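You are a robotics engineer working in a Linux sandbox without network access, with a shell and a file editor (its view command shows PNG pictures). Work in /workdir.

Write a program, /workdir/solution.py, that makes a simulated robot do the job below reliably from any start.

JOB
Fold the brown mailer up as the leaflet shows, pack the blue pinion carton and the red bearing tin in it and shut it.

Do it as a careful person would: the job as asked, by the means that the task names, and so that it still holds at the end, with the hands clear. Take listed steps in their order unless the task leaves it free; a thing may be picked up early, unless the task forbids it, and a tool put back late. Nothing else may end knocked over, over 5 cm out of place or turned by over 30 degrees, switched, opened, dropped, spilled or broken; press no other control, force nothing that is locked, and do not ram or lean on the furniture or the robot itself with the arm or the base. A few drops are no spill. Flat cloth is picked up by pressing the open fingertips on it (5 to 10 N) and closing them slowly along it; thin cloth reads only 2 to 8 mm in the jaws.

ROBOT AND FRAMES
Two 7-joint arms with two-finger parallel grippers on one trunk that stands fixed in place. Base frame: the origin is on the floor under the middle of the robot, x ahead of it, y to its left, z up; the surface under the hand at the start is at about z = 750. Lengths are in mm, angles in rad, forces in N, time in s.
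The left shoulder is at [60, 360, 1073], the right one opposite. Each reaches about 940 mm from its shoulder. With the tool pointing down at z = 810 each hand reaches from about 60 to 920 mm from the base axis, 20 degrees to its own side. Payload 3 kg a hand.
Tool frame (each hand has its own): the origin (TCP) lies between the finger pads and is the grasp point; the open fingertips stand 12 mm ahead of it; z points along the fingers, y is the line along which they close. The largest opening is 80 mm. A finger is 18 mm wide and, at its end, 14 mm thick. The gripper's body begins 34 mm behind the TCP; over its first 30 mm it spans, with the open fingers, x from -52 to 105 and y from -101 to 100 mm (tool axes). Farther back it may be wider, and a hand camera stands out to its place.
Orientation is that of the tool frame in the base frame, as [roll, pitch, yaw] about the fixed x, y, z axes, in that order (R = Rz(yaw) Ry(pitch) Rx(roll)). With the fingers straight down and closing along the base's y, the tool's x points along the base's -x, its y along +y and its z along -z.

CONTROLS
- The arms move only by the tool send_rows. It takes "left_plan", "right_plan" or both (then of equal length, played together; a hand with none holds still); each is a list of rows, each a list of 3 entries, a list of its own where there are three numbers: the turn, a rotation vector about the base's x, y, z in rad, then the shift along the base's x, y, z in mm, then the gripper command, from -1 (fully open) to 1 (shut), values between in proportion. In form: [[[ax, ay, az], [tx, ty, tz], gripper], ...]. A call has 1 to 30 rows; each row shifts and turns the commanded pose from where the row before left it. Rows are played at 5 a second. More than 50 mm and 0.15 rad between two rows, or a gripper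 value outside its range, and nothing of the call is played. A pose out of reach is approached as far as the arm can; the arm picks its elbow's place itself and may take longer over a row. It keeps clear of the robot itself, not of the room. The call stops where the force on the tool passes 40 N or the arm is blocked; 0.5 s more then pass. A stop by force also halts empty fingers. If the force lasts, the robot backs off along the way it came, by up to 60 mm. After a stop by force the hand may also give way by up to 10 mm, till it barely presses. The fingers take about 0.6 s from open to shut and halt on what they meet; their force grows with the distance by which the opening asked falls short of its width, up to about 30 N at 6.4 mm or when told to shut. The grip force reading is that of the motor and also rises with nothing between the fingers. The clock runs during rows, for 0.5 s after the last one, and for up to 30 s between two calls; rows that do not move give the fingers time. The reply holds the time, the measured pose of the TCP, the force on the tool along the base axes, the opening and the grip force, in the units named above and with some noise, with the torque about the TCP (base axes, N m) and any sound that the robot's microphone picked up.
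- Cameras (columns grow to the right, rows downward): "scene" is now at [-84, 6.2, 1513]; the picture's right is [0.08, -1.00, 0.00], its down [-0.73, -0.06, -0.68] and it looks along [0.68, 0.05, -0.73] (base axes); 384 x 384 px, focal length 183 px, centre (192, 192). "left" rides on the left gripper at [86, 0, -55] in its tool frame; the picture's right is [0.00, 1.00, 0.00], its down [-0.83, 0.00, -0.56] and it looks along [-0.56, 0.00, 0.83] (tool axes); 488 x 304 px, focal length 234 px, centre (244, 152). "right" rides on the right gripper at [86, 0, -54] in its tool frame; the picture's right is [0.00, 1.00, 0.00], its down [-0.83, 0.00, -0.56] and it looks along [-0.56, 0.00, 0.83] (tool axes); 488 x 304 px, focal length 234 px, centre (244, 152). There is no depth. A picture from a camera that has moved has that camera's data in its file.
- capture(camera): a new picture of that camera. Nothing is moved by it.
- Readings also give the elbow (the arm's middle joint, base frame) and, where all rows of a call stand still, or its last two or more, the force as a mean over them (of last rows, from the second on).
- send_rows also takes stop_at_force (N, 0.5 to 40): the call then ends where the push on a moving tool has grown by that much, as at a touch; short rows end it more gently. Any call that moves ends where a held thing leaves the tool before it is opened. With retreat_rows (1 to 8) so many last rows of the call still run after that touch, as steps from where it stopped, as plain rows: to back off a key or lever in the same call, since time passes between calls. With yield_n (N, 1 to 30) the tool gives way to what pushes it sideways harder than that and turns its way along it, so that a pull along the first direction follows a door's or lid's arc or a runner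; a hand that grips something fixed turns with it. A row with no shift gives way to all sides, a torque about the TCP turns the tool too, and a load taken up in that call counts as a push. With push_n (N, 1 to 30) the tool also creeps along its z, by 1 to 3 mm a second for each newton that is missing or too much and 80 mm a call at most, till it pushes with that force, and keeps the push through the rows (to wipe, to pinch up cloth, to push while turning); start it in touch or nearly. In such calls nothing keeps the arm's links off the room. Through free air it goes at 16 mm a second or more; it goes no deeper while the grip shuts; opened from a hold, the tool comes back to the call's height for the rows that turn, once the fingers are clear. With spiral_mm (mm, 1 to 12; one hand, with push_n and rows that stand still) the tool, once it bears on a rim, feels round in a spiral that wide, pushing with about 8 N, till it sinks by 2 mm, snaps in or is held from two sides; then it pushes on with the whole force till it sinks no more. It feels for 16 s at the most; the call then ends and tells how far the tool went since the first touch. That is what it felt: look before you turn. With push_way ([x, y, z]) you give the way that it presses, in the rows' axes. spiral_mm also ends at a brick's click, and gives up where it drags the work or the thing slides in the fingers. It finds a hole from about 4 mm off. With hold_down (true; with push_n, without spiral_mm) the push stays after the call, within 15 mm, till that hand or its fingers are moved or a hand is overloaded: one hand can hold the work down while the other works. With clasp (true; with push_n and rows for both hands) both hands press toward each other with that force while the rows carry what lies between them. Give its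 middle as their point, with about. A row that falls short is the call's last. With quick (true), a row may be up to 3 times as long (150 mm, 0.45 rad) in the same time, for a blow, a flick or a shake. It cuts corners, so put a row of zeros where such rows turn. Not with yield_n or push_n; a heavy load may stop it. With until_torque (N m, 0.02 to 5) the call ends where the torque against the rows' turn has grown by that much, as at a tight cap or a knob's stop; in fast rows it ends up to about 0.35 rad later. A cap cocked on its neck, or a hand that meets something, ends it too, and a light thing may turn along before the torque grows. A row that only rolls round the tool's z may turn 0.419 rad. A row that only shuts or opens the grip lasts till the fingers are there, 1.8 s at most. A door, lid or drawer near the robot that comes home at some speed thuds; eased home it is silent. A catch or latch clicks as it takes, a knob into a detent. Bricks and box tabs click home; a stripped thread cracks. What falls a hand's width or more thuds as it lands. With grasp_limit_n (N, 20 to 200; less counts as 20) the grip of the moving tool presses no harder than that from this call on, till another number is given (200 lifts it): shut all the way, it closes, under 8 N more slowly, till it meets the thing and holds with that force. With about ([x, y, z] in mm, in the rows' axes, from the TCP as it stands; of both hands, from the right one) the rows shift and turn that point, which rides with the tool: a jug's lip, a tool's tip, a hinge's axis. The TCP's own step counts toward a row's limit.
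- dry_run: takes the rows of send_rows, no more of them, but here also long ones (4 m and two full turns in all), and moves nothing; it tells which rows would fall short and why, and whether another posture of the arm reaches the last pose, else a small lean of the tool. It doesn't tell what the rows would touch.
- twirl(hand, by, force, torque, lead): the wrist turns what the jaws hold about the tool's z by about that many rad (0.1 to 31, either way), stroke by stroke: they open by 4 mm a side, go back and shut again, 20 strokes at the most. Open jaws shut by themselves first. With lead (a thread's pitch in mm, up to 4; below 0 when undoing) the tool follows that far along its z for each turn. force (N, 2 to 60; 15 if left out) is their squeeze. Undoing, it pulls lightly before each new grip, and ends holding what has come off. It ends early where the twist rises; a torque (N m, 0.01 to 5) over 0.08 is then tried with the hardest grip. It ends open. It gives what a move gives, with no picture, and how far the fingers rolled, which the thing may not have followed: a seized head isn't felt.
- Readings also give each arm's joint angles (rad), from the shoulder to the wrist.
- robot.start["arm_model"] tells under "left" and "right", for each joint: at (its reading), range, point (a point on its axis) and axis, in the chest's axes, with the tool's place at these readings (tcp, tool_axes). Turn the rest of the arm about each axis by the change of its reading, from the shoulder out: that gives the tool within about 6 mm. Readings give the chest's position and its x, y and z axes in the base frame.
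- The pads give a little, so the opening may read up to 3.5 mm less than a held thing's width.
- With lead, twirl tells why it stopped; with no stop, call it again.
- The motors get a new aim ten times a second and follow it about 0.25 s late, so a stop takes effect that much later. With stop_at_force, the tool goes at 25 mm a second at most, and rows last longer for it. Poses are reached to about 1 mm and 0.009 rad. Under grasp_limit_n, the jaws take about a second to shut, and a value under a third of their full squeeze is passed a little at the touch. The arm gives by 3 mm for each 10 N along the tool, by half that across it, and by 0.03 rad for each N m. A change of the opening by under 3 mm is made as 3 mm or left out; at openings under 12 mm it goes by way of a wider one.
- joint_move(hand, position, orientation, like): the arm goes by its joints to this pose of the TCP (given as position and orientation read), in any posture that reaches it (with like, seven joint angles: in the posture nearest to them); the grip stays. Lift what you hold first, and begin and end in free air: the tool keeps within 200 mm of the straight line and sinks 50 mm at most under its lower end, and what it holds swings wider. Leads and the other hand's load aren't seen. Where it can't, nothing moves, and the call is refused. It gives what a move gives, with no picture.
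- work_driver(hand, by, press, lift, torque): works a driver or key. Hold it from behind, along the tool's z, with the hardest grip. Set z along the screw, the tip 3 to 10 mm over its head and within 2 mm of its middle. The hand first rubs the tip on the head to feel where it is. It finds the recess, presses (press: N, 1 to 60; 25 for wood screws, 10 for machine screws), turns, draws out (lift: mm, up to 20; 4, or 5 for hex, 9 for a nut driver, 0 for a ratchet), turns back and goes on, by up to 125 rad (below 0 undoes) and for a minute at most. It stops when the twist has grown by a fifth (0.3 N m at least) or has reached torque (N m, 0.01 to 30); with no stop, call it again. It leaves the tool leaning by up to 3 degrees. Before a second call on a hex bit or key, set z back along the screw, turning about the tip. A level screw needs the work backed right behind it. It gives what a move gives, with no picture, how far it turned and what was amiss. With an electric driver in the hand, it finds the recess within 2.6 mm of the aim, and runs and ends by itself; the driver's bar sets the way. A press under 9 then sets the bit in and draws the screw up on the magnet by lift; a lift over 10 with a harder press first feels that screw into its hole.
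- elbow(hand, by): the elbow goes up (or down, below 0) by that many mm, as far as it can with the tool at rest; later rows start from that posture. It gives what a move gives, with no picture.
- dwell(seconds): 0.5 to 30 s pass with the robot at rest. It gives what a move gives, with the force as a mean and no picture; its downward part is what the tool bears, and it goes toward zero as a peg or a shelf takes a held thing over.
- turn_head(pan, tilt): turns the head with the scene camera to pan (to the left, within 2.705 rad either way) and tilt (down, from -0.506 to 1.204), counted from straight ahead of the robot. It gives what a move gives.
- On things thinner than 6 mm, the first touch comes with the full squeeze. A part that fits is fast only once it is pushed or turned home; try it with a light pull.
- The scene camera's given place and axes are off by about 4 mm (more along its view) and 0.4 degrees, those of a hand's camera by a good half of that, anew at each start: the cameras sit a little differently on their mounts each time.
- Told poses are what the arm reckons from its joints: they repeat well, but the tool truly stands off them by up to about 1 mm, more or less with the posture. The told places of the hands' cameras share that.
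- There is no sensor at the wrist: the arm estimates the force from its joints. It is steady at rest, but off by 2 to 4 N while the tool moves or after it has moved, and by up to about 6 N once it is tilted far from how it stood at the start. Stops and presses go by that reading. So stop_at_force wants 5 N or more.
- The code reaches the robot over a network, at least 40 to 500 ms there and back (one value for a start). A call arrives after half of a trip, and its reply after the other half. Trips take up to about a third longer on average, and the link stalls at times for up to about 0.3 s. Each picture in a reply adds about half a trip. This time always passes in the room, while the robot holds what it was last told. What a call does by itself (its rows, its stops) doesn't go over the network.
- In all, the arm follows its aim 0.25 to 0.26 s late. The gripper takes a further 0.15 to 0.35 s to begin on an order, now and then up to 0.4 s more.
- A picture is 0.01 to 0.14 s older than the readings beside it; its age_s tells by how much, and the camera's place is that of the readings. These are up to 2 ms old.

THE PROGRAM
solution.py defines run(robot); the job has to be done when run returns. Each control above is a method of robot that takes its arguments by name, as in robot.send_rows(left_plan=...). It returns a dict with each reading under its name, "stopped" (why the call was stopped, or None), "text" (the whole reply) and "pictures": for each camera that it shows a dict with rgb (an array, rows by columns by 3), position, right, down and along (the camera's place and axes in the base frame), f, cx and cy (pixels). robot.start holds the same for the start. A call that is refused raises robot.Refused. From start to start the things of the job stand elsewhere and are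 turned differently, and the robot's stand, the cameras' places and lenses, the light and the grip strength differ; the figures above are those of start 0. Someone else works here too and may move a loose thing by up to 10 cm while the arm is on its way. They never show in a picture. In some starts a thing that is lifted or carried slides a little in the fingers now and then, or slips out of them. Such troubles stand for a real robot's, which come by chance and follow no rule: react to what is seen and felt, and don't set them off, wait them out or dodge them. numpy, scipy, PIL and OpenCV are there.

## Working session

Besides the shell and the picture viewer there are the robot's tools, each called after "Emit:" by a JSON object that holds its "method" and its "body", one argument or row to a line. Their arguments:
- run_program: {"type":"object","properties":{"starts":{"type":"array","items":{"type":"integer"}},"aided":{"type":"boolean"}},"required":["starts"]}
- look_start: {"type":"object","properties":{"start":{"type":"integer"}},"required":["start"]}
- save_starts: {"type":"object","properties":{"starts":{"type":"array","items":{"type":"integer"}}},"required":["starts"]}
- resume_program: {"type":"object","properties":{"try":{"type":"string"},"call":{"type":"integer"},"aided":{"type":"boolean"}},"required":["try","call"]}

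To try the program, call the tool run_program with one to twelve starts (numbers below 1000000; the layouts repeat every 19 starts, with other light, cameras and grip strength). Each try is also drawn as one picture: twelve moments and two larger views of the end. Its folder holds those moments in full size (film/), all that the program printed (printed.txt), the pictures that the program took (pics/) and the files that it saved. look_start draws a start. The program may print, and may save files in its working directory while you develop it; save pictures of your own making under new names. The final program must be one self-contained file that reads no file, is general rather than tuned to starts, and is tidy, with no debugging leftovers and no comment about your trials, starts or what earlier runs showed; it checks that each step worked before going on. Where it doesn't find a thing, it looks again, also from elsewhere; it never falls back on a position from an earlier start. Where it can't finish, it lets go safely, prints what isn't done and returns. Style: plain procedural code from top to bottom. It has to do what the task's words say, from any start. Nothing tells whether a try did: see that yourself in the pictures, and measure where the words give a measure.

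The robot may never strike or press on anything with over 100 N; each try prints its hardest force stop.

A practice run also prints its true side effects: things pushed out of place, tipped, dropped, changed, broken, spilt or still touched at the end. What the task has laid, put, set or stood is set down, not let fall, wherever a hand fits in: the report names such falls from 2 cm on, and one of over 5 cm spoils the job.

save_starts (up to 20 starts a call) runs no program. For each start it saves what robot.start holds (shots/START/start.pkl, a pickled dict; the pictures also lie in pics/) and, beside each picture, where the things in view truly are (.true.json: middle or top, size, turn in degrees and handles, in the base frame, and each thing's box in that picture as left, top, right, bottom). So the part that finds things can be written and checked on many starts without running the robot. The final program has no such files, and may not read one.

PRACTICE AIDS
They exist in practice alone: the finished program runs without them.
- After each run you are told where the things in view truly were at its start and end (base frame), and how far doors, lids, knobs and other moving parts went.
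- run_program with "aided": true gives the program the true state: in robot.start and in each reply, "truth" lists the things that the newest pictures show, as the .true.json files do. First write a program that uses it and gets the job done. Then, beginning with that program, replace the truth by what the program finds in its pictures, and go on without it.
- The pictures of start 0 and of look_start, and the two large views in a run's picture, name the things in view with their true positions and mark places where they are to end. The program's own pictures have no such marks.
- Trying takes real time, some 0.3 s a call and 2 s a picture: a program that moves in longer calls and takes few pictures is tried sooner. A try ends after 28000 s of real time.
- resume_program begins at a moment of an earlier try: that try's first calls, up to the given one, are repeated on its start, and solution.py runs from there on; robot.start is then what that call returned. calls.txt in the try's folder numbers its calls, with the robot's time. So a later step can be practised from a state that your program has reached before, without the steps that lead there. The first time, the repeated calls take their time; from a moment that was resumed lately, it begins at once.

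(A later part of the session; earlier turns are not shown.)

View /workdir/runs/056_start1008/film.png

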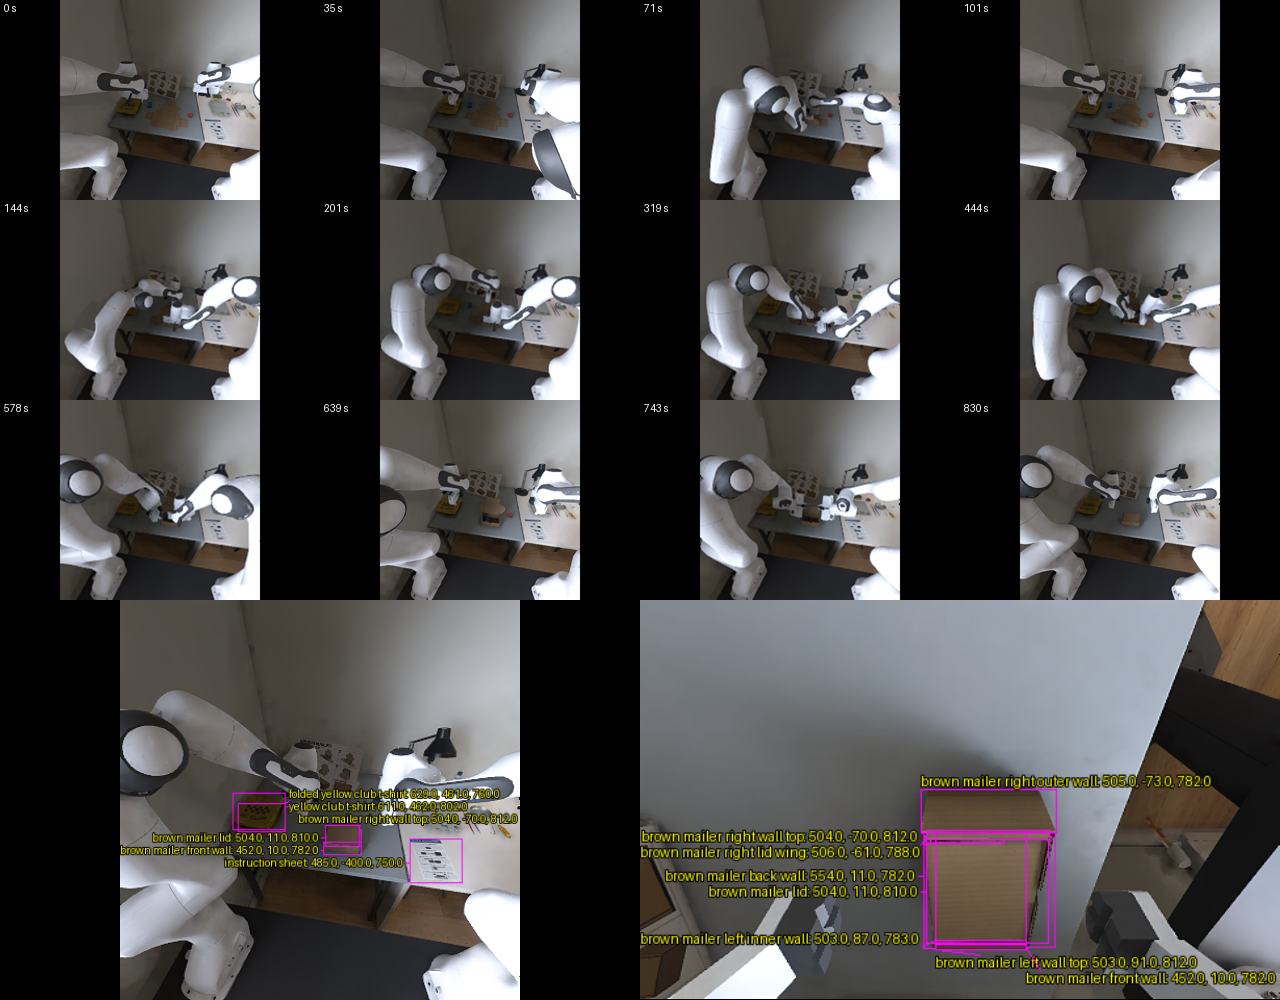

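```bash
cd /workdir; python3 -c "
from PIL import Image
d='runs/056_start1008/pics/'
n=['400_left','406_left','417_right','419_right','429_right','436_left','439_left','433_right']
W=Image.new('RGB',(488*3,304*3))
for i,k in enumerate(n): W.paste(Image.open(d+k+'.png').convert('RGB'),(488*(i%3),304*(i//3)))
W.save('m.png')"; cat src/a_head.py | sed -n 1,170p
```

```text
"""Fold the brown mailer, pack the pinion carton and the bearing tin in it, and shut it.

Lengths are in mm and angles in degrees. Moves are planned in the mailer's frame: its origin is on
the table under the middle of the floor panel, u points to the lid, v to the left and z up.
A side is 1 (left) or -1 (right) and names both a half of the mailer and the hand that works there.
"""
import re
from types import SimpleNamespace

import cv2
import numpy as np
from scipy.spatial.transform import Rotation

TABLE = 750.0
ELBOW_OUT = 415.0
HAND = {1: "left", -1: "right"}
U, V, Z = np.eye(3)

# What the program knows: readings, commanded poses, camera corrections and the state of the things.
now = SimpleNamespace(robot=None, reading={}, aim={}, trim={}, holding={}, mount={}, grey={},
                      mailer={}, spread={}, loads={}, items={})


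class Stuck(Exception):
    """A step could not be finished."""


# ---------------------------------------------------------------- small geometry

def vec(*parts):
    return np.array(parts, float)


def unit(v):
    return v / np.linalg.norm(v, axis=-1, keepdims=True)


def cos(angle):
    return np.cos(np.radians(angle))


def sin(angle):
    return np.sin(np.radians(angle))


def turn(axis, angle):
    return cv2.Rodrigues(np.radians(angle) * np.asarray(axis, float))[0]


def way(angle, level=U):
    """The direction that rises by angle from a level one."""
    return cos(angle) * level + sin(angle) * Z


def between(a, b, count):
    """Equal steps from a (left out) to b."""
    return np.linspace(a, b, count + 1)[1:]


def axes(z, x):
    """Tool axes with the fingers along z and the camera's side as near to x as can be."""
    z = unit(z)
    x = unit(x - z * (x @ z))
    return np.stack([x, np.cross(z, x), z], axis=1)


def leaning(towards, angle, camera):
    """Fingers down, with the hand leaning by angle towards a level direction."""
    return axes(-way(90 - angle, towards), camera)


UPRIGHT = axes(-Z, -U)


def frame(state):
    return turn(Z, state["yaw"]), vec(state["x"], state["y"], TABLE + state.get("z", 0))


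def to_base(p, R=np.eye(3)):
    M, origin = frame(now.mailer)
    return M @ p + origin, M @ R


def to_mailer(p, R=np.eye(3)):
    M, origin = frame(now.mailer)
    return M.T @ (p - origin), M.T @ R


# ---------------------------------------------------------------- shapes of the things

def slab(outline, height=3.0, parent=None, hinge=(0, 0), out=U, skip=()):
    """A convex flat part with its bounding planes and points along its rims.

    It turns on its parent about the line through hinge, square to out. Rim points within a
    circle of skip (u, v, radius) are left out: notches and tabs there are not modelled.
    """
    corners = cv2.convexHull(np.float32(outline))[:, 0].astype(float)
    corners = np.c_[corners, np.zeros(len(corners))]
    planes, rims = [(*-Z, 0), (*Z, height)], []
    for a, b in zip(corners, np.roll(corners, -1, axis=0)):
        along = unit(b - a)
        normal = np.cross(along, Z)
        planes.append((*normal, normal @ a))
        count = max(1, round(np.linalg.norm(b - a) / 4))
        for p in between(a, b, count) - (b - a) / count / 2:
            if all(np.hypot(p[0] - u, p[1] - v) > radius for u, v, radius in skip):
                rims += [(p, along, normal, -Z), (p + height * Z, along, normal, Z)]
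    return SimpleNamespace(corners=np.vstack([corners, corners + height * Z]), planes=np.array(planes),
                           rims=np.array(rims), parent=parent, hinge=vec(*hinge, 1.5), axis=np.cross(out, Z))


def both_halves(half):
    return half + [(u, -v) for u, v in half]


def mailer_shape():
    """The panels of the flat blank; each panel's angle is its fold against its parent."""
    shape = {
        "floor": slab(both_halves([(-51.5, 83.2), (51.5, 83.2)])),
        "front": slab(both_halves([(-51.5, 80.3), (-112.4, 80.3)]), 3, "floor", (-51.5, 0), -U, [(-112, 0, 15)]),
        "back": slab(both_halves([(51.5, 80.3), (112.5, 80.3)]), 3, "floor", (51.5, 0), U),
        "lid": slab(both_halves([(112.5, 73), (212.1, 73)]), 3, "back", (112.5, 0), U),
        "tuck": slab(both_halves([(212.1, 68)] + [(245.6 + 22 * sin(a), 46 + 22 * cos(a))
                                                  for a in range(0, 91, 18)]), 3, "lid", (212.1, 0), U)}
    ear = [(55, 80), (55, 127.7), (94.8, 127.7), (110, 102), (110, 80)]
    parts = [("front ear", "front", [(-u, v) for u, v in ear]),
             ("back ear", "back", ear),
             ("outer wall", "floor", [(-53.3, 83.2), (53.3, 83.2), (-53.3, 144.2), (53.3, 144.2)]),
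             ("wall top", "{} outer wall", [(-49.5, 144.2), (49.5, 144.2), (-49.5, 151.1), (49.5, 151.1)]),
             ("inner wall", "{} wall top", [(-49.5, 151.1), (49.5, 151.1), (-46, 211), (46, 211)]),
             ("wing", "lid", [(114.3, 72), (117.6, 84), (125.8, 98.5), (139.4, 112.3), (157.5, 124.3), (187.8, 124.3),
                              (207, 72)])]
    for side, hand in HAND.items():
        for name, parent, outline in parts:
            outline = [(u, side * v) for u, v in outline]
            shape[f"{hand} {name}"] = slab(outline, 3, parent.format(hand), outline[0], side * V,
                                           [(0, side * 211, 12)])
    return shape


MAILER = mailer_shape()
# An item's shape is its coloured part, which begins at the height base; swing is how far its turn matters.
CARTON = SimpleNamespace(name="blue pinion carton", colour="blue", width=48, radius=45, base=0, swing=90,
                         shape={"carton": slab(both_halves([(-37.5, 24), (37.5, 24)]), 18)})
TIN = SimpleNamespace(name="red bearing tin", colour="red", width=50, radius=27, base=10, swing=0,
                      shape={"lid": slab([(25 * cos(a), 25 * sin(a)) for a in range(0, 360, 15)], 7)})


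def placed(shape, state):
    """Axes and origin in the base frame of each part of a thing."""
    poses = {}
    for name, part in shape.items():
        if part.parent is None:
            poses[name] = frame(state)
        else:
            R, t = poses[part.parent]
            fold = turn(part.axis, state[name])
            poses[name] = R @ fold, R @ (part.hinge - fold @ part.hinge) + t
    return list(poses.values())


def block(xs, ys, zs):
    return np.array([(x, y, z) for x in xs for y in ys for z in zs], float)


def hand_blocks(gap):
    """Corners of convex blocks that enclose a hand, in tool axes."""
    finger = np.vstack([block((-10, 10), (-1, 16), (13,)), block((-12, 12), (-1, 28), (-24, -36))]) + gap / 2 * V
    return [finger, finger * (1, -1, 1), block((-24, 24), (-104, 104), (-33, -100)),
            block((20, 112), (-17, 17), (-42, -95)), block((-50, 62), (-62, 62), (-100, -270))]
```

View /workdir/m.png

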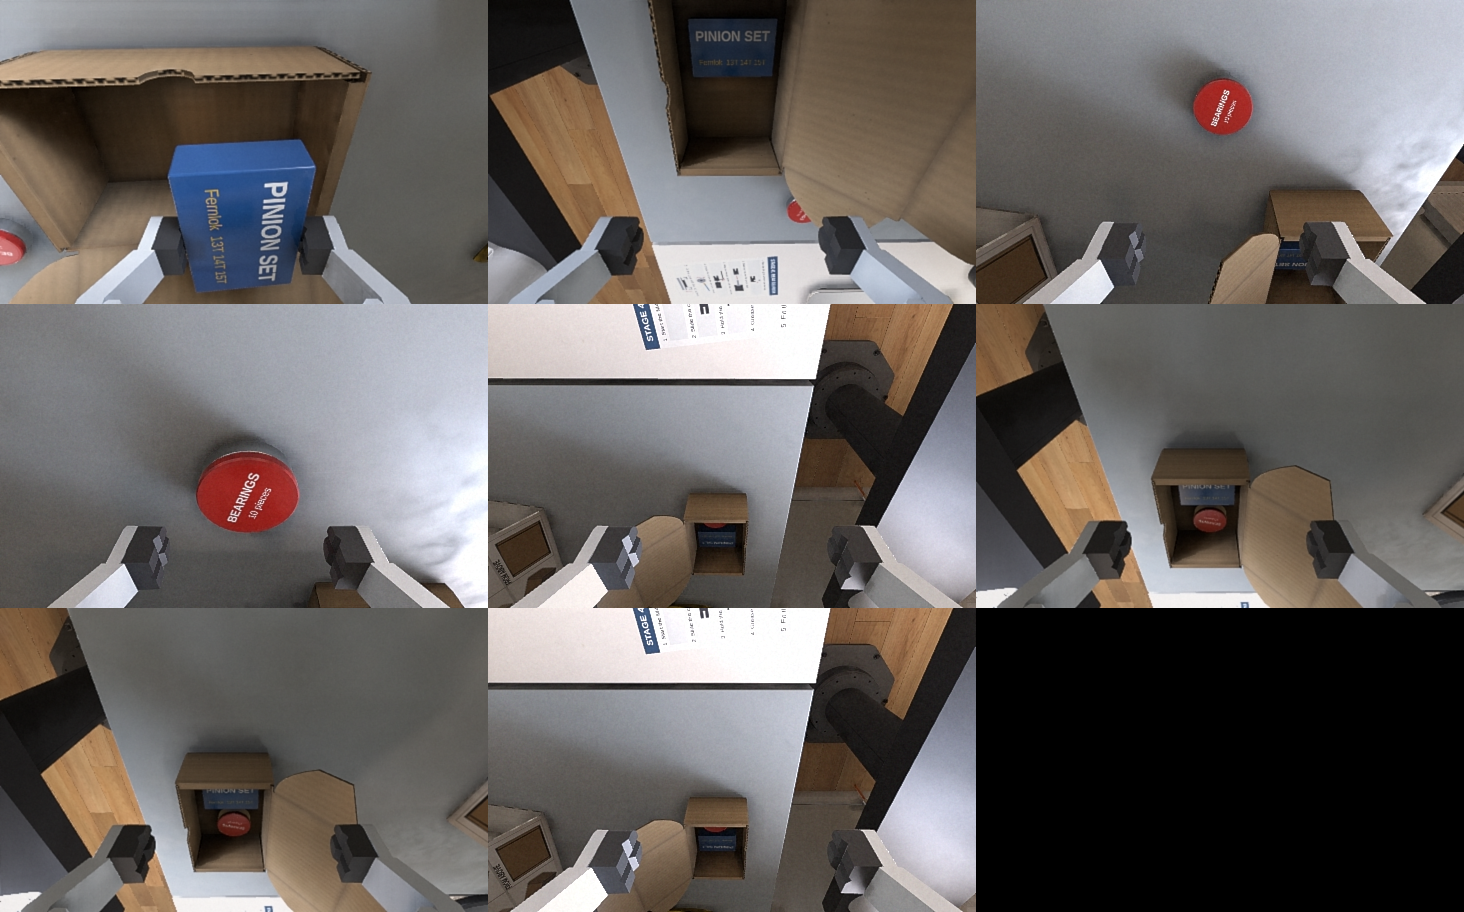

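```bash
cd /workdir; cat src/hook.py; cat src/cfg.sh src/inj.sh src/mk.sh src/mockall.sh dev/sum.sh dev/tl.sh
```

```text
# ======== practice hooks ========
import pickle, time, traceback
np.set_printoptions(precision=1, suppress=True, linewidth=250)
CFG = dict(globals().get('CFG', {}))
D = SimpleNamespace(n=CFG.get('call', 0), truth={}, shots=[], looks=[], step='', fresh={}, places={})
TN = {'front wall':'front','back wall':'back','lid':'lid','tuck flap':'tuck'}
for _h in ('left','right'):
    TN.update({f'{_h} {k}':f'{_h} {k}' for k in ('front ear','back ear','outer wall','wall top','inner wall')}); TN[_h+' lid wing']=_h+' wing'
AB = lambda n: {'front':'F','back':'B','lid':'L','tuck':'t'}.get(n) or n[0]+{'front ear':'fe','back ear':'be','outer wall':'O','wall top':'T','inner wall':'I','wing':'w'}.get(n.split(' ',1)[-1], n[1:])
def log(*a):
    with open('log.txt','a') as f: print(*a, file=f)
def true_angles(T): return {v:T['brown mailer '+k]['now'] for k,v in TN.items() if 'brown mailer '+k in T}
def true_state(T, base):
    an = true_angles(T); s = {**base, **an}; names = list(MAILER)
    P = placed(MAILER, {**s,'x':0,'y':0,'yaw':0}); m=[]; w=[]
    piv = {'front':(-51.5,0),'back':(51.5,0),'lid':(112.5,0)}
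    for h,sg in (('left',1),('right',-1)): piv.update({h+' front ear':(-82.8,80*sg),h+' back ear':(82.8,80*sg),h+' outer wall':(0,83.2*sg),h+' wall top':(0,144.2*sg),h+' inner wall':(0,151.1*sg)})
    if an.get('back',base['back'])<3: piv.update({'tuck':(212.1,0),'left wing':(160.6,72),'right wing':(160.6,-72)})
    def known(n): return n=='floor' or ((n in an or base[n]==0) and known(MAILER[n].parent))
    for k,v in TN.items():
        t=T.get('brown mailer '+k)
        if t and v in piv and known(MAILER[v].parent):
            R,o=P[names.index(MAILER[v].parent)]; m.append(complex(*(R@vec(*piv[v],1.5)+o)[:2])); w.append(complex(*t['pivot'][:2]))
    if 'brown mailer' in T: m.append(0j); w.append(complex(*T['brown mailer']['centre'][:2]))
    if len(m)>=3:
        m=np.array(m);w=np.array(w); a=np.angle(np.sum((w-w.mean())*np.conj(m-m.mean()))); o=w.mean()-m.mean()*np.exp(1j*a)
        s.update(x=o.real,y=o.imag,yaw=np.degrees(a))
    return s, an, len(m)
_call = call
def call(name, **k):
    D.n += 1
    try: r = _call(name, **k)
    except now.robot.Refused as e: log(D.n, 'REFUSED', name, e); raise
    T = {t['name']:t for t in r.get('truth',[])}; D.truth = T
    if name=='capture': D.fresh.update(T); D.shots.append((k['camera'], r['pictures'][k['camera']], {a:b for a,b in now.reading.items() if a.startswith(('left_','right_'))})); return r
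    fr = traceback.extract_stack()[:-1]; who = [f.name for f in fr if f.name not in ('play','send','spare_elbow','take_up','swing','<genexpr>','move','grip','lift','travel','wait','<lambda>','park')][-1]
    s = '%d %s%s t=%.0f' % (D.n, who, {'joint_move':'.J','dwell':'.W','elbow':'.E'}.get(name,''), r['clock'])
    for side,h in HAND.items():
        if (h+'_plan' in k or k.get('hand')==h) and now.mailer:
            s += ' %s p%s F%s g%.0f' % (h[0], to_mailer(measured(side)[0])[0].round(), force(side).round(), opening(side))
    for side in now.holding:
        if HAND[side]+'_plan' not in k: s += ' H%.0f' % force(side)[2]
    for n in ('blue pinion carton','red bearing tin','brown mailer'):
        if n in T:
            c = vec(*T[n]['centre']); o = D.places.get(n)
            if o is not None and np.linalg.norm(c-o)>(15 if n[:2]=='br' else 4) and who not in ('set_down','slide'): log(D.n, 'SHIFT', who, n, o, c, T[n]['tilt'])
            D.places[n] = c
    if r['left_elbow'][1]>410: s += ' ELBOW%.0f' % r['left_elbow'][1]
    if name=='joint_move' or r['stopped']: s += ' q' + ','.join('%.1f'%q for q in r[(k.get('hand') or list(k)[0][:-5])+'_joint angles']) if name!='dwell' else ''
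    if r['stopped']: s += ' STOP ' + str(r['stopped'])[:110]
    ex = [l[l.find('(row'):][:70] if 'out of reach' in l else l[:90] for l in r['text'].split('\n') if not l.startswith(('left_','right_','clock','chest','head','left joints','right joints','truth','stops so far','stopped in'))]
    s += ' |' + ''.join(' %s=%.0f' % (AB(n),a) for n,a in true_angles(T).items() if abs(a)>1.5)
    t = T.get('brown mailer')
    if t and now.mailer: s += ' | %s y%.0f t%s' % (to_mailer(vec(*t['centre']))[0].round(), t['yaw']+90-now.mailer['yaw'], t['tilt'])
    log(s, *ex); return r
_look = look
NLOOK = {1:4,2:4,3:5,4:3,5:3,6:5,7:5,8:1,9:1,10:8,11:1}; D.k = 0; D.attempt = 0; D.inject = None
def look(*sides, unsure=None):
    unsure = unsure or {}
    D.k += 1
    if D.attempt==1 and D.inject is not None and D.step in CFG.get('steps',NLOOK) and D.k-1==D.inject%NLOOK[D.step]: log('INJECT look', D.k); raise Stuck('injected')
    D.fresh = {}; D.shots = []; before = dict(now.mailer); spread = dict(now.spread); t0 = time.process_time(); err = None
    try: moved = _look(*sides, unsure=unsure)
    except Stuck as e: err = e
    est = dict(now.mailer); s = '%d LOOK %s %s %.1fs' % (D.n, traceback.extract_stack()[-2].name, ''.join(c[0][0] for c in D.shots), time.process_time()-t0)
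    true, an, k = true_state(D.fresh, before if CFG.get('truth') or err else est)
    if D.fresh:
        s += ' d(%.1f %.1f %.1f)n%d' % (est['x']-true['x'], est['y']-true['y'], est['yaw']-true['yaw'], k)
        s += ''.join(' %s=%.0f%+.0f' % (AB(n), a, est[n]-a) for n,a in an.items() if abs(a)>2 or abs(est[n])>2)
    else: s += ' (%.1f %.1f %.1f)' % (est['x'],est['y'],est['yaw']) + ''.join(' %s=%.0f' % (AB(n),est[n]) for n in TN.values() if abs(est[n])>2)
    log(s, 'LOST' if err else 'moved %.1f' % moved)
    D.looks.append(dict(n=D.n, shots=D.shots, before=before, spread=spread, unsure=unsure, est=est, true=dict(true), known=list(an), mount=dict(now.mount), grey=dict(now.grey), who=traceback.extract_stack()[-2].name, sides=sides))
    bad = err or (k>=3 and max(abs(est[c]-true[c]) for c in 'xy')>3.5) or abs(est['yaw']-true['yaw'])>2 or any(abs(est[n]-a)>9 for n,a in an.items())
    if CFG.get('guard') and bad: log('   OVERRIDE')
    if D.fresh and (CFG.get('truth') or CFG.get('guard') and bad):
        now.mailer = true; now.spread = {n:min(v,3) for n,v in now.spread.items()}
        return np.linalg.norm(frame(true)[1]-frame(before)[1])+abs(true['yaw']-before['yaw'])
    if err: raise err
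    return moved
_glance = glance
def glance(side, panel):
    D.fresh = {}; D.shots = []; before = dict(now.mailer); a = _glance(side, panel); true, an, k = true_state(D.fresh, now.mailer)
    log(D.n, 'GLANCE', panel, '%.0f' % a, an.get(panel))
    D.looks.append(dict(n=D.n, shots=D.shots, before=before, panel=panel, est=dict(now.mailer), true=dict(true), known=list(an), mount=dict(now.mount), grey=dict(now.grey), who='glance'))
    if CFG.get('guard') and panel in an and abs(a-an[panel])>9: log('   OVERRIDE'); a = now.mailer[panel] = an[panel]
    return a
_find_item = find_item
_slipped = slipped
def slipped(side):
    D.fresh = {}; D.shots = []; d = _slipped(side); t = D.fresh.get(now.loads[side].name)
    log(D.n, 'SLIPPED %.1f' % d, t and ((vec(*t['centre'])-measured(side)[0]) @ measured(side)[1], t['tilt']))
    D.looks.append(dict(n=D.n, who='held', side=side, shots=D.shots, true=t, before=dict(now.mailer), mount=dict(now.mount), grey=dict(now.grey)))
    return d
def find_item(side, pics, around, distance, floor=0):
    seen = _find_item(side, pics, around, distance, floor); t = D.fresh.get(now.loads[side].name); s = now.items[side] if seen else None
    log(D.n, 'ITEM', now.loads[side].name, s and vec(s['x'],s['y'],s['z'],s['yaw']), t and (t['centre'],t['yaw'],t['tilt']))
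    D.looks.append(dict(n=D.n, who='item', side=side, shots=D.shots[-len(pics):], around=around, distance=distance, est=s, true=t, before=dict(now.mailer), mount=dict(now.mount), grey=dict(now.grey)))
    return seen
def _wrap(i, name, f, unsure):
    def g():
        if i < CFG.get('first', 0) or i > CFG.get('last', 99): return
        if i: pickle.dump({k:v for k,v in vars(now).items() if k not in ('robot','reading')}, open('state%d_%d.pkl' % (i, D.n), 'wb'))
        log('== %d %s call %d t=%.0f' % (i, name, D.n, now.reading['clock']))
        D.attempt = D.attempt+1 if D.step==i else 1; D.step = i; D.k = 0
        try: f()
        except Stuck as e: log('STUCK', e); raise
        finally:
            if i==0:
                true = true_state(D.fresh, now.mailer)[0]
                log('SURVEY', vec(*[now.mailer[k] for k in ('x','y','yaw')]), 'd', vec(*[now.mailer[k]-true[k] for k in ('x','y','yaw')]), *[str(now.mount[h].round(2).tolist()) for h in now.mount])
                D.looks.append(dict(n=D.n, who='survey', shots=D.shots, true=true, est=dict(now.mailer)))
            pickle.dump(D.looks, open('looks.pkl','wb'))
    return name, g, unsure
STEPS = [_wrap(i, *s) for i, s in enumerate(STEPS)]
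_wake = wake
def wake(robot):
    _wake(robot)
    for t in robot.start.get('truth',[]):
        for (x,y),k in CFG.get('inject',{}).items():
            if t['name']=='brown mailer' and abs(t['centre'][0]-x)+abs(t['centre'][1]-y)<3: D.inject = k
    for t, c in CFG.get('states', {}).items():
        if abs(robot.start['clock']-t) < 0.11: CFG.update(c); D.n = c['call']
    if 'state' in CFG: vars(now).update(pickle.loads(CFG['state']))
#!/bin/bash
# cfg.sh 'python dict' [run start step]: build with hooks; with run/start/step, from that step's saved state
cd /workdir; python3 - "$@" <<'PY'
import sys,glob,re
c=eval(sys.argv[1])
if len(sys.argv)>2:
    f=sorted(glob.glob('runs/%03d_start%s/state%s_%s.pkl'%(int(sys.argv[2]),sys.argv[3],sys.argv[4],(sys.argv+['*'])[5])))[0]
    c.update(first=int(sys.argv[4]),call=int(re.search(r'_(\d+)\.pkl',f)[1]),state=open(f,'rb').read()); print('resume',f.split('/')[1],'call',c['call'])
open('/tmp/cfg.py','w').write('\nCFG = %r\n'%c)
PY
src/mk.sh /tmp/cfg.py src/hook.py
#!/bin/bash
# inj.sh '{start:k,...}' '[steps]' : build with injections
cd /workdir; c=$(python3 -c "
import sys; sys.path[:0]=['dev']
from lay import L
print(repr({'inject':{tuple(L[s%19]['brown mailer']['centre'][:2]):k for s,k in $1.items()},'steps':$2}))"); echo "$c"; src/cfg.sh "$c"
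#!/bin/bash
# mk.sh [extra files]: the program, with optional practice hooks after it
cd /workdir; cat src/a_head.py src/b_move.py src/c_see.py src/d_steps.py "$@" > solution.py; python3 -m py_compile solution.py
cd /workdir; export OMP_NUM_THREADS=1 OPENBLAS_NUM_THREADS=1; (python3 src/mock.py ${1:-0 1 2 3 4 5 6 7 8 9} > /tmp/m1.txt 2>&1 &  python3 src/mock.py ${2:-10 11 12 13 14 15 16 17 18} > /tmp/m2.txt 2>&1; wait); cat /tmp/m1.txt /tmp/m2.txt | sed -E 's/calls [0-9]+ time [0-9]+ //' | cut -c1-420
#!/bin/bash
# sum.sh RUN 'pattern' starts...
cd /workdir; r=$(printf %03d $1); p="$2"; shift 2
for d in ${@:-$(ls -d runs/${r}_start* | sed 's/.*start//')}; do echo "--- $d"; grep -E "$p" runs/${r}_start$d/log.txt | cut -c1-${W:-200}; done
#!/bin/bash
# tl.sh RUN START: compact log of the lid steps
sed -E 's/ [lr][fb]e=[0-9+-]+//g; s/ [lr][OTIw]=[0-9+-]+//g; s/ q[-0-9.,]+//; s/ [FB]=(89|9[01]) / /g; s/ [FB]=(89|9[01]) / /g; s/the force on the tool passed its limit at//; s/\(the readings[^|]*//' /workdir/runs/$(printf %03d $1)_start$2/log.txt | grep -v "\.J t\|let_go t\|^$" | cut -c1-${W:-120}
```

```bash
cd /workdir; grep -h "slipped" runs/05[0-5]_*/printed.txt | cut -c1-160 | head -120
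```

```text
(no output)
```

```bash
cd /workdir; sed -n 365,560p src/d_steps.py
```

```text
            break
    else:
        raise Stuck("the mailer does not stay where it is")
    if now.mailer["back"] < 22:
        lift_lid()
    start = now.mailer["back"] + 3, lid_angles()[0] + 6
    travel(1, backed(on_wing(*start, 80), 110), on_wing(*start), on_wing(135, 48), backed(on_wing(78, 38), 60))
    move(1, [backed(on_wing(*start, 80), 55), on_wing(*start, 80)], step=15)
    grip(1, 60, 40, 25, 15, 8, 0)
    move(1, [on_wing(*q) for q in between(start, (135, 48), 14)], step=10)
    wait(4)
    move(1, [on_wing(*q) for q in between((135, 48), (78, 38), 7)], step=12)
    grip(1, 60)
    move(1, [backed(aimed(1), 60)])
    release(-1)
    park(-1)
    travel(1, over_side(1))
    expect({"back": 70, "lid": -41, "tuck": 21})
    look(1, unsure={"back": (30, 100), "lid": (-70, 10)})
    if now.mailer["back"] < 52:
        raise Stuck("the back wall does not stay up")


def fold_ear(side, end):
    """Push the front (end -1) or back (end 1) ear round with shut fingers, well past square."""
    wall = "back" if end > 0 else "front"
    R = leaning(side * V, 0 if end > 0 else 15, -U)
    rest = max(now.mailer[wall], 50) if end > 0 else 87

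    def push(angle, radius, z=34, yields=0):
        hinge = 51.5 + (z - 1.5) * cos(rest + yields) / sin(rest + yields)
        inward = radius * sin(angle) - 1.5 * cos(angle) + (9 if angle > 90 else -9)
        outward = 94 + radius * cos(angle) + 1.5 * sin(angle)
        return put((0, 0, 12), vec(end * (hinge - inward), side * outward, z), R, 0)

    arc = [(10, 34), (30, 35), (50, 37), (70, 40), (90, 42), (110, 31), (125, 36), (140, 40), (153, 41.5)]
    if end > 0:
        arc = [(*a, z, yields) for a, z, yields in zip(arc, (34, 36, 39, 41, 41, 39, 35, 31, 27),
                                                       (0, 3, 4, 4, 3, 2, 1, 0, -2))]
    path = [push(*a) for a in arc]
    u = end * (66.5 + 58 * cos(rest) / sin(rest))
    travel(side, (vec(u, 165 * side, 150), R, 0), *path[::4])
    move(side, [(vec(u, 165 * side, 48), R, 0), (vec(u, 130 * side, 48), R, 0)], step=25)
    move(side, path, step=12)
    wait(3)
    move(side, path[-2:3:-1] + [shifted(path[4], 14 * side * V), shifted(path[4], vec(0, 20 * side, 75))], step=16)
    expect({f"{HAND[side]} {wall} ear": 89})


def fold_ears(side):
    """Turn both ears of a side in, while the other hand holds the front wall."""
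    ears = [f"{HAND[side]} {wall} ear" for wall in ("front", "back")]
    travel(side, over_side(side))
    hold_front(-side)
    look(side)
    for end, ear in zip((-1, 1), ears):
        if now.mailer[ear] < 65:
            fold_ear(side, end)
    expect({"back": 61, "lid": -47}, 6)
    travel(side, over_side(side))
    look(side, unsure=dict.fromkeys(ears, (0, 120)))
    if min(now.mailer[ear] for ear in ears) < 65:
        raise Stuck(f"the {HAND[side]} ears do not stay in")


def fold_right_ears():
    fold_ears(-1)
    let_front(1)


def across(side, v, z):
    return vec(0, side * v, z)


def side_chain(side, outer, top, inner, radius):
    """A point in the inner wall at a radius from its hinge; the angles are the panels' directions."""
    return across(side, 83.2, 1.5) + sum(length * way(angle, side * V)
                                         for length, angle in ((61, outer), (6.9, top), (radius, inner)))


def crease_inner(side):
    """Raise the inner wall and bend it back flat on the outer one, so that it stays up.

    The fingers stay upright: a push with no lift in it leaves the outer wall on the table.
    """
    wall, out = HAND[side] + " inner wall", side * V
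    hinge = vec(-28, 147.6 * side, 0)

    def push(angle):
        overlap = np.interp(angle, (20, 90), (11, 15))
        radius, below = (60, overlap) if angle <= 90 else (45, 0)
        point = side_chain(side, 0, max(0, angle - 133), angle, radius) + 1.5 * way(angle - 90, out)
        return nail(-28 * U, out, abs(point[1]), point[2] - below, np.interp(angle, (90, 133, 179), (0, 12, 3)))

    back = [push(160), push(135), push(110), push(85), nail(hinge, out, 36, 60), nail(hinge, out, 40, 140)]
    ahead = nail(hinge, out, 68, 0), push(50), push(133), push(179), *back
    travel(side, over_side(side, -28, 215, 110), *ahead)
    look(side)
    if item_in_the_way(side):
        let_front(-side)
        slide(-side, work_place())
        hold_front(-side)
        travel(side, over_side(side, -28, 215, 110), *ahead)
        look(side)
    pry(side, wall, 63.5, lambda s, z, lean: nail(hinge, out, s, z, lean), lean=10, top=62)
    start = now.mailer[wall] - 2
    path = [push(angle) for angle in (*np.linspace(start, 90, 7), 104, 118, 133)]
    if "stopped" in move(side, [shifted(path[0], 6 * out)] + path, step=10, retries=0):
        move(side, [nail(hinge, out, 85, 25), nail(hinge, out, 85, 100)], step=15)
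        raise Stuck(f"the {wall} jammed against the fingers")
    move(side, [push(angle) for angle in (145, 157, 168, 179)], step=8, retries=1)
    wait(3)
    move(side, back, step=20, rest=1)
    expect({HAND[side] + " wall top": 12, wall: 87})
    look(side, unsure={wall: (0, 130)})
    if now.mailer[wall] < 50:
        raise Stuck(f"the {wall} does not stay up")


def raise_side(side):
    """Stand the outer wall up by the inner one, while the other hand holds the front wall."""
    hand = HAND[side]

    def held(outer, inner, gap=0):
        return side_chain(side, outer, outer + (inner - outer) / 4, inner, 45), axes(-way(inner, side * V), -U), gap

    hold_front(-side)
    if now.mailer[hand + " outer wall"] > 35:
        return
    if now.mailer[hand + " inner wall"] < 50:
        crease_inner(side)
    travel(side, backed(held(0, 88, 80), 90), held(0, 88), held(92, 106), backed(held(58, 100), 60))
    move(side, [held(0, 88, 80)], step=25)
    grip(side, 60, 40, 25, 15, 8, 0)
    move(side, [held(*q) for q in between((0, 88), (92, 106), 14)], step=10)
    wait(4)
    move(side, [held(*q) for q in between((92, 106), (58, 100), 6)], step=12)
    grip(side, 60)
    move(side, [backed(aimed(side), 60)])
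    expect({hand + " outer wall": 50, hand + " wall top": 10, hand + " inner wall": 32})
    travel(side, over_side(side))
    look(side, unsure={hand + " outer wall": (0, 90)})
    if now.mailer[hand + " outer wall"] < 35:
        raise Stuck(f"the {hand} outer wall does not stay up")


def hold_ears(side):
    """Press on the top edges of this side's ears, which stands the front and back walls upright."""
    front, back = now.mailer["front"], now.mailer["back"]
    R = leaning(side * V, 14, side * V)

    def contact(wall):
        return 51.5 + 63.2 * cos(wall + 22.3), 1.5 + 63.2 * sin(wall + 22.3)

    def astride(wall, depth, tilt=0):
        reach, z = contact(wall)
        spin = turn(V, np.degrees(np.arctan2(tilt, 2 * reach)))
        return put((0, 0, 12), across(side, 80.5, z + tilt / 2 - depth), spin @ R, 2 * reach - 14)

    def on_back(wall, depth):
        (u, z), (u0, z0) = contact(wall), contact(front)
        return shifted(astride(front, depth, 5), vec(u - u0, 0, z - z0))

    travel(side, on_back(back, -80), astride(89, 6))
    move(side, [on_back(back, -5)], rest=2)
    trim(side)
    move(side, [on_back(back, 2.5)], step=2, rest=1)
    move(side, [on_back(wall, 2.5) for wall in np.linspace(back, front, 4)], step=3, rest=1)
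    move(side, [astride(front, 3.5)], twist=1.1, rest=1)
    for wall in between(front, 89, 4):
        move(side, [astride(wall, 3.5)], rest=1)
    move(side, [astride(89, 6)], step=1, rest=1)
    now.holding[side] = now.aim[side]
    expect({"front": 88, "back": 89}, 4)


def roll_side(side, before_seating=None):
    """Roll the inner wall over the ears between the two fingers, and press its tab into the slot."""
    hand, out = HAND[side], side * V

    def rolling(outer, inner):
        point = side_chain(side, outer, outer + min(65, 0.45 * (inner - outer)), inner, 38) + 1.5 * way(inner - 90, out)
        v, z = abs(point[1]), point[2]
        if inner < 138:
            return put((0, 27.5 * side, 12), across(side, v + 32, z - 45), leaning(out, 55, -U), 55)
        rise, run = z - min(50, z), 85.7 - v
        gap = np.hypot(rise, run)
        return put((0, gap / 2 * side, 12), across(side, 85.7, min(50, z)),
                   leaning(out, np.degrees(np.arctan2(rise, run)), -U), gap)

    def seating(z, gap, tilt=6):
        return put((0, 0, -34), across(side, 78.2, z + 46), leaning(out, -tilt, -U), gap)

    stands = now.mailer[hand + " outer wall"] > 80
    start = rolling(52, 95)
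    travel(side, shifted(start, across(side, 40, 90)), start, *[rolling(90, a) for a in range(138, 263, 31)],
```

```bash
cd /workdir; grep -H "SLIPPED" runs/0[45][0-9]_*/log.txt | sed 's/runs\///; s/\/log.txt//' | awk '{ if ($3>2 || $3<-2) print }' | cut -c1-160 | head -40; grep -h SLIPPED runs/0[45][0-9]_*/log.txt | wc -l; echo; grep -H "set_down.*STOP" runs/0[45][0-9]_*/log.txt | sed 's/runs\///; s/\/log.txt//' | cut -c1-230
```

```text
045_start0:360 SLIPPED 3.8 (array([ 0.6,  0.5, 11.4]), 5)
045_start12:446 SLIPPED 2.1 (array([ 1.1, -0.7, 12. ]), 5)
045_start15:386 SLIPPED 2.5 (array([ 0.7,  0.2, 12.5]), 5)
045_start7:377 SLIPPED 2.2 (array([ 0.7, -0.4, 11.8]), 5)
045_start8:374 SLIPPED 2.3 (array([-0.3,  0.1, 12. ]), 5)
046_start20:356 SLIPPED 3.9 (array([ 2. , -0.6, 12. ]), 5)
046_start21:384 SLIPPED 4.3 (array([ 0.4,  0.1, 11.1]), 5)
046_start23:374 SLIPPED 4.2 (array([ 0.9,  0.3, 11.9]), 5)
046_start29:360 SLIPPED 3.4 (array([-0.8, -0.1, 12.1]), 5)
046_start3:378 SLIPPED 3.2 (array([ 1.2, -0.1, 11.8]), 5)
046_start30:360 SLIPPED 2.2 (array([ 0.4, -0.2, 12. ]), 5)
048_start36:380 SLIPPED 2.2 (array([ 0.6, -0.5, 11.2]), 0)
048_start36:404 SLIPPED 2.2 (array([-1. , -0.2, 16.3]), 5)
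048_start37:381 SLIPPED 2.5 (array([ 0.9,  0.5, 12.8]), 5)
048_start41:386 SLIPPED 2.3 (array([ 1. , -0.2, 12.7]), 5)
048_start44:416 SLIPPED 4.4 (array([-1.2,  0.1, 12.1]), 5)
049_start102:364 SLIPPED 2.2 (array([-0.5,  0.1, 12.2]), 0)
049_start102:388 SLIPPED 5.0 (array([-0.2, -0.5, 11. ]), 5)
049_start103:393 SLIPPED 2.5 (array([ 1.4,  0.3, 12.6]), 5)
049_start104:383 SLIPPED 2.1 (array([-0.5,  0.4, 11.8]), 0)
049_start106:373 SLIPPED 2.7 (array([ 1.1, -0.1, 12.1]), 5)
049_start107:369 SLIPPED 2.3 (array([ 0.6, -0.2, 12.6]), 5)
049_start108:380 SLIPPED 3.1 (array([ 1.6,  1. , 12.5]), 5)
051_start110:378 SLIPPED 3.7 (array([ 1. ,  0.4, 11.9]), 5)
051_start111:376 SLIPPED 3.1 (array([ 0.2, -0.2, 12.4]), 4)
051_start112:386 SLIPPED 2.6 (array([-0.8,  0.1, 12.8]), 5)
051_start113:394 SLIPPED 3.8 (array([-1.2, -0.1, 12.1]), 5)
051_start114:370 SLIPPED 2.4 (array([ 0. , -0.3, 12.5]), 5)
051_start116:402 SLIPPED 2.6 (array([-0.3, -0.3, 11.5]), 5)
052_start118:504 SLIPPED 3.2 (array([ 1.6,  0.4, 12.2]), 5)
052_start124:584 SLIPPED 2.9 (array([-0.9,  0.3, 12.6]), 5)
053_start126:571 SLIPPED 2.8 (array([ 1.2,  0.4, 15.4]), 5)
053_start127:554 SLIPPED 2.1 (array([ 1.7, -0.2, 11.5]), 5)
053_start129:554 SLIPPED 3.5 (array([-0.4, -0.1, 11.9]), 5)
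053_start130:669 SLIPPED 2.1 (array([ 0.9, -0.7, 11.6]), 5)
053_start131:533 SLIPPED 4.5 (array([-2.2, -0.1, 12. ]), 5)
055_start135:413 SLIPPED 2.1 (array([ 0.5,  0.3, 12.5]), 5)
055_start137:375 SLIPPED 2.8 (array([ 0.7, -0.1, 12.2]), 5)
055_start139:370 SLIPPED 3.3 (array([ 0.9,  0.4, 12.6]), 5)
128

045_start15:366 set_down t=636 r p[  97. -219.  106.] F[ 0. -0.  1.] g0 q0.2,0.4,0.1,2.1,-0.1,0.6,-0.3 STOP stopped in row 7 (right hand): the held thing left the tool; the commanded pose is now the measured one | B=89 L=-46 t=20 
048_start36:360 set_down t=610 l p[103. 269.  51.] F[-1.  0. -1.] g37 q-0.2,0.5,0.5,2.2,-0.6,0.6,1.1 STOP stopped in row 3 (left hand): the held thing left the tool; the commanded pose is now the measured one | B=89 L=-45 lbe=89 l
048_start53:345 set_down t=722 l p[ 57. 279. 106.] F[ 2.  0. -0.] g10 q0.0,0.2,0.0,2.4,-0.1,0.5,0.3 STOP stopped in row 5 (left hand): the held thing left the tool; the commanded pose is now the measured one | F=89 B=89 L=-46 t=20
053_start126:512 set_down t=893 l p[ 49. 271.  51.] F[-1. -1. -1.] g21 q-0.3,0.4,0.5,2.4,-0.7,0.5,0.7 STOP stopped in row 3 (left hand): the held thing left the tool; the commanded pose is now the measured one | B=89 L=-47 lfe=89 
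053_start127:534 set_down t=993 r p[ 134. -198.  105.] F[ 0.  0. -2.] g39 q-0.8,0.7,1.0,2.1,-0.8,0.8,-0.8 STOP stopped in row 4 (right hand): the held thing left the tool; the commanded pose is now the measured one | F=90 B=89 L=-
```

```bash
cd /workdir; dev/sum.sh 55 'set_down|pick_up|SLIPPED' 133 134 | cut -c1-130; for s in 1000 1001 1002 1003 1004 1005 1006 1007 1008 1009; do echo -n "$s: "; cat runs/056_start$s/printed.txt | tr '\n' ' '; tail -1 runs/056_start$s/calls.txt; done
```

```text
--- 133
358 pick_up.J t=715 l p[ 53. 280. 150.] F[ 1. -1. -3.] g80 q-0.5,0.1,0.8,2.4,-0.3,0.7,0.8 | lfe=89 lbe=89 lO=90 lT=92 lI=87 rO=90 
359 pick_up t=716 l p[ 53. 280. 150.] F[ 1. -1. -3.] g64 | lfe=89 lbe=89 lO=90 lT=92 lI=87 rO=90 rT=93 | [-1.  0.  1.] y-1 t0
361 pick_up t=719 l p[ 51. 279.  48.] F[ 2.  1. -4.] g64 | lfe=89 lbe=89 lO=90 lT=92 lI=87 rO=90 rT=93 | [-1.  0.  1.] y-1 t0
363 pick_up t=721 l p[ 51. 279.  20.] F[ 1. -0. -4.] g64 | lfe=89 lbe=89 lO=90 lT=92 lI=87 rO=90 rT=93 | [-1.  0.  1.] y-1 t0
364 pick_up t=723 l p[ 51. 279.  20.] F[ 1. -1. -4.] g48 | lfe=89 lbe=89 lO=90 lT=92 lI=87 rO=90 rT=93 | [-1.  0.  1.] y-1 t0
365 set_down t=725 l p[ 51. 280.  50.] F[ 0.  1. -4.] g48 | lfe=89 lbe=89 lO=90 lT=92 lI=87 rO=90 rT=93 | [-1.  0.  1.] y-1 t0
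366 set_down t=726 l p[ 51. 279. 105.] F[ 0.  0. -2.] g48 | lfe=89 lbe=89 lO=90 lT=92 lI=87 rO=90 rT=93 | [-1.  0.  1.] y-1 t0
367 set_down t=730 l p[  5.  28. 102.] F[ 1. -2. -4.] g48 | F=90 B=89 L=-47 t=20 lfe=89 lbe=89 lO=90 lT=92 lI=87 rO=90 rT=93 | [-1
368 SLIPPED 0.0 (array([ 0.4, -0.4, 11.9]), 0)
369 set_down t=734 l p[ 5. 28. 40.] F[-1. -0. -3.] g48 | F=90 B=89 L=-47 lfe=89 lbe=89 lO=90 lT=92 lI=87 rO=90 rT=93 rI=86 | [-1. 
370 set_down t=735 l p[ 4. 27. 40.] F[-1. -1. -2.] g52 | F=90 B=89 L=-47 lfe=89 lbe=89 lO=90 lT=92 lI=87 rO=90 rT=93 rI=86 | [-1. 
371 set_down t=737 l p[  4.  29. 129.] F[-1.  0. -4.] g52 | F=90 B=89 L=-47 t=20 lfe=89 lbe=89 lO=90 lT=92 lI=87 rT=93 rI=86 | [-1
382 pick_up.J t=753 r p[  85. -216.  151.] F[1. 0. 0.] g80 q-0.2,0.1,0.4,2.4,-0.1,0.6,-1.3 | F=90 B=89 L=-47 t=20 rbe=89 rO=90 rT=
383 pick_up t=754 r p[  85. -216.  151.] F[ 0. -0.  0.] g66 | F=90 B=89 L=-47 t=20 rbe=89 rO=90 rT=93 rI=86 | [-1.  0.  1.] y-1 t0
385 pick_up t=757 r p[  85. -216.   48.] F[-0. -0.  0.] g66 | F=90 B=89 L=-47 t=20 rbe=89 rO=90 rT=93 rI=86 | [-1.  0.  1.] y-1 t0
387 pick_up t=760 r p[  84. -216.   21.] F[ 0.  0. -0.] g66 | F=90 B=89 L=-47 t=20 rbe=89 rO=90 rT=93 rI=86 | [-1.  0.  1.] y-1 t0
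388 pick_up t=762 r p[  84. -216.   21.] F[ 0.  0. -0.] g49 | F=90 B=89 L=-47 t=20 rbe=89 rO=90 rT=93 rI=86 | [-1.  0.  1.] y-1 t0
389 set_down t=763 r p[  85. -217.   50.] F[-1.  0. -1.] g49 | F=90 B=89 L=-47 t=20 rbe=89 rO=90 rT=93 rI=86 | [-1.  0.  1.] y-1 t
390 set_down t=765 r p[  85. -217.  105.] F[-0.  1. -0.] g49 | F=90 B=89 L=-47 t=20 rbe=89 rO=90 rT=93 rI=86 | [-1.  0.  1.] y-1 t
391 set_down t=770 r p[  3. -27. 104.] F[ 0. -0. -1.] g49 | F=90 B=89 L=-47 t=20 lO=90 lT=92 rbe=89 rO=90 rT=93 rI=86 | [-1.  0.  
392 SLIPPED 2.0 (array([ 1.4,  0.5, 11.8]), 5)
393 set_down t=773 r p[  2. -28.  41.] F[0. 1. 0.] g49 | F=90 B=89 L=-47 lO=90 lT=92 lI=87 rfe=89 rbe=89 rO=90 rT=93 rI=86 | [-1. 
394 set_down t=775 r p[  2. -26.  41.] F[-0.  1.  1.] g54 | F=90 B=89 L=-47 lO=90 lT=92 lI=87 rfe=89 rbe=89 rO=90 rT=93 rI=86 | [-
395 set_down t=776 r p[  2. -28. 131.] F[ 0. -0. -1.] g54 | F=90 B=89 L=-47 t=20 lT=92 lI=87 rfe=89 rbe=89 rO=90 rT=93 rI=86 | [-1
--- 134
354 pick_up.J t=704 l p[194. 255. 151.] F[ 1. -2.  1.] g80 q-0.3,0.6,0.5,1.8,-0.4,0.9,0.7 | L=-46 t=21 lbe=89 lO=90 lT=93 lI=87 rT
355 pick_up t=706 l p[194. 255. 151.] F[ 1. -2.  2.] g64 | L=-46 t=21 lbe=89 lO=90 lT=93 lI=87 rT=93 | [-0.  1.  1.] y1 t0
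357 pick_up t=708 l p[193. 256.  49.] F[ 1. -2.  0.] g64 | B=89 L=-46 t=21 lfe=89 lbe=89 lT=93 lI=87 | [-0.  1.  1.] y1 t0
359 pick_up t=711 l p[194. 256.  21.] F[ 1. -2. -1.] g64 | B=89 L=-46 lfe=89 lbe=89 lT=93 lI=87 | [-0.  1.  1.] y1 t0
360 pick_up t=713 l p[193. 256.  20.] F[ 1. -2. -0.] g48 | B=89 L=-46 lfe=89 lbe=89 lT=93 lI=87 | [-0.  1.  1.] y1 t0
361 set_down t=714 l p[193. 256.  50.] F[ 2. -2. -0.] g48 | B=89 L=-46 t=21 lfe=89 lbe=89 lT=93 lI=87 | [-0.  1.  1.] y1 t0
362 set_down t=716 l p[193. 256. 105.] F[ 2. -1.  0.] g48 | L=-46 t=21 lfe=89 lbe=89 lT=93 lI=87 | [-0.  1.  1.] y1 t0
363 set_down t=721 l p[  4.  27. 103.] F[ 2. -2.  1.] g48 | F=89 B=89 L=-46 t=21 lfe=89 lbe=89 lT=93 lI=87 rO=90 rT=93 | [-0.  1. 
364 SLIPPED 1.7 (array([-1. , -1. , 11.8]), 0)
365 set_down t=724 l p[ 3. 27. 40.] F[ 1. -2.  1.] g48 | F=89 B=89 L=-46 lfe=89 lbe=89 lO=90 lT=93 lI=87 rO=90 rT=93 rI=86 | [-0. 
366 set_down t=726 l p[ 3. 26. 41.] F[ 2. -2.  1.] g52 | F=89 B=89 L=-46 lfe=89 lbe=89 lO=90 lT=93 lI=87 rO=90 rT=93 rI=86 | [-0. 
367 set_down t=728 l p[  3.  27. 130.] F[ 4. -1.  1.] g52 | F=89 B=89 L=-46 t=21 lfe=89 lbe=89 lO=90 lT=93 lI=87 rT=93 rI=86 | [-0
378 pick_up.J t=744 r p[ 189. -216.  150.] F[1. 2. 3.] g80 q-0.3,0.6,0.6,1.8,-0.4,0.9,-1.1 | B=89 L=-46 t=21 lO=90 lT=93 rfe=89 rb
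379 pick_up t=746 r p[ 189. -217.  150.] F[1. 2. 2.] g66 | B=89 L=-46 t=21 lO=90 lT=93 rfe=89 rbe=89 rO=90 rT=93 rI=86 | [0. 2. 1.
381 pick_up t=749 r p[ 188. -216.   48.] F[-3.  0. -0.] g66 | B=89 L=-46 t=21 lT=93 rfe=89 rbe=89 rO=90 rT=93 rI=86 | [0. 2. 1.] y
383 pick_up t=751 r p[ 188. -215.   20.] F[0. 1. 2.] g66 | B=89 L=-46 t=21 lT=93 rfe=89 rbe=89 rO=90 rT=93 rI=86 | [0. 2. 1.] y0 t
384 pick_up t=753 r p[ 188. -215.   20.] F[0. 0. 2.] g49 | B=89 L=-46 t=21 lT=93 rfe=89 rbe=89 rO=90 rT=93 rI=86 | [0. 2. 1.] y0 t
385 set_down t=754 r p[ 188. -216.   51.] F[-2.  0. -0.] g49 | B=89 L=-46 t=21 lT=93 rfe=89 rbe=89 rO=90 rT=93 rI=86 | [0. 2. 1.] 
386 set_down t=756 r p[ 187. -216.  105.] F[-1.  0. -0.] g49 | B=89 L=-46 t=21 lT=93 rfe=89 rbe=89 rO=90 rT=93 rI=86 | [0. 2. 1.] 
387 set_down t=762 r p[  4. -27. 104.] F[-1.  1.  0.] g49 | F=89 B=89 L=-46 t=21 lO=90 lT=93 rfe=89 rbe=89 rO=90 rT=93 rI=86 | [0.
388 SLIPPED 2.0 (array([ 0.3, -0.4, 12.6]), 5)
389 set_down t=764 r p[  2. -27.  42.] F[-1.  2. -1.] g49 | F=89 B=89 L=-46 lO=90 lT=93 lI=87 rfe=89 rbe=89 rO=90 rT=93 rI=86 | [0
390 set_down t=766 r p[  2. -26.  42.] F[-0.  2. -0.] g54 | F=89 B=89 L=-46 lO=90 lT=93 lI=87 rfe=89 rbe=89 rO=90 rT=93 rI=86 | [-
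391 set_down t=768 r p[  3. -27. 131.] F[ 1.  1. -1.] g54 | F=89 B=89 L=-46 t=21 lT=93 lI=87 rfe=89 rbe=89 rO=90 rT=93 rI=86 | [-0
1000: The mailer is folded, packed and shut. 493 1007.7 s capture
1001: The mailer is folded, packed and shut. 468 867.9 s capture
1002: The mailer is folded, packed and shut. 483 888.1 s capture
1003: The mailer is folded, packed and shut. 483 848.7 s capture
1004: The mailer is folded, packed and shut. 482 1007.5 s capture
1005: The mailer is folded, packed and shut. 492 874.5 s capture
1006: The mailer is folded, packed and shut. 472 882.0 s capture
1007: The mailer is folded, packed and shut. 485 925.3 s capture
1008: The mailer is folded, packed and shut. 474 830.0 s capture
1009: The mailer is folded, packed and shut. 482 864.4 s capture
```

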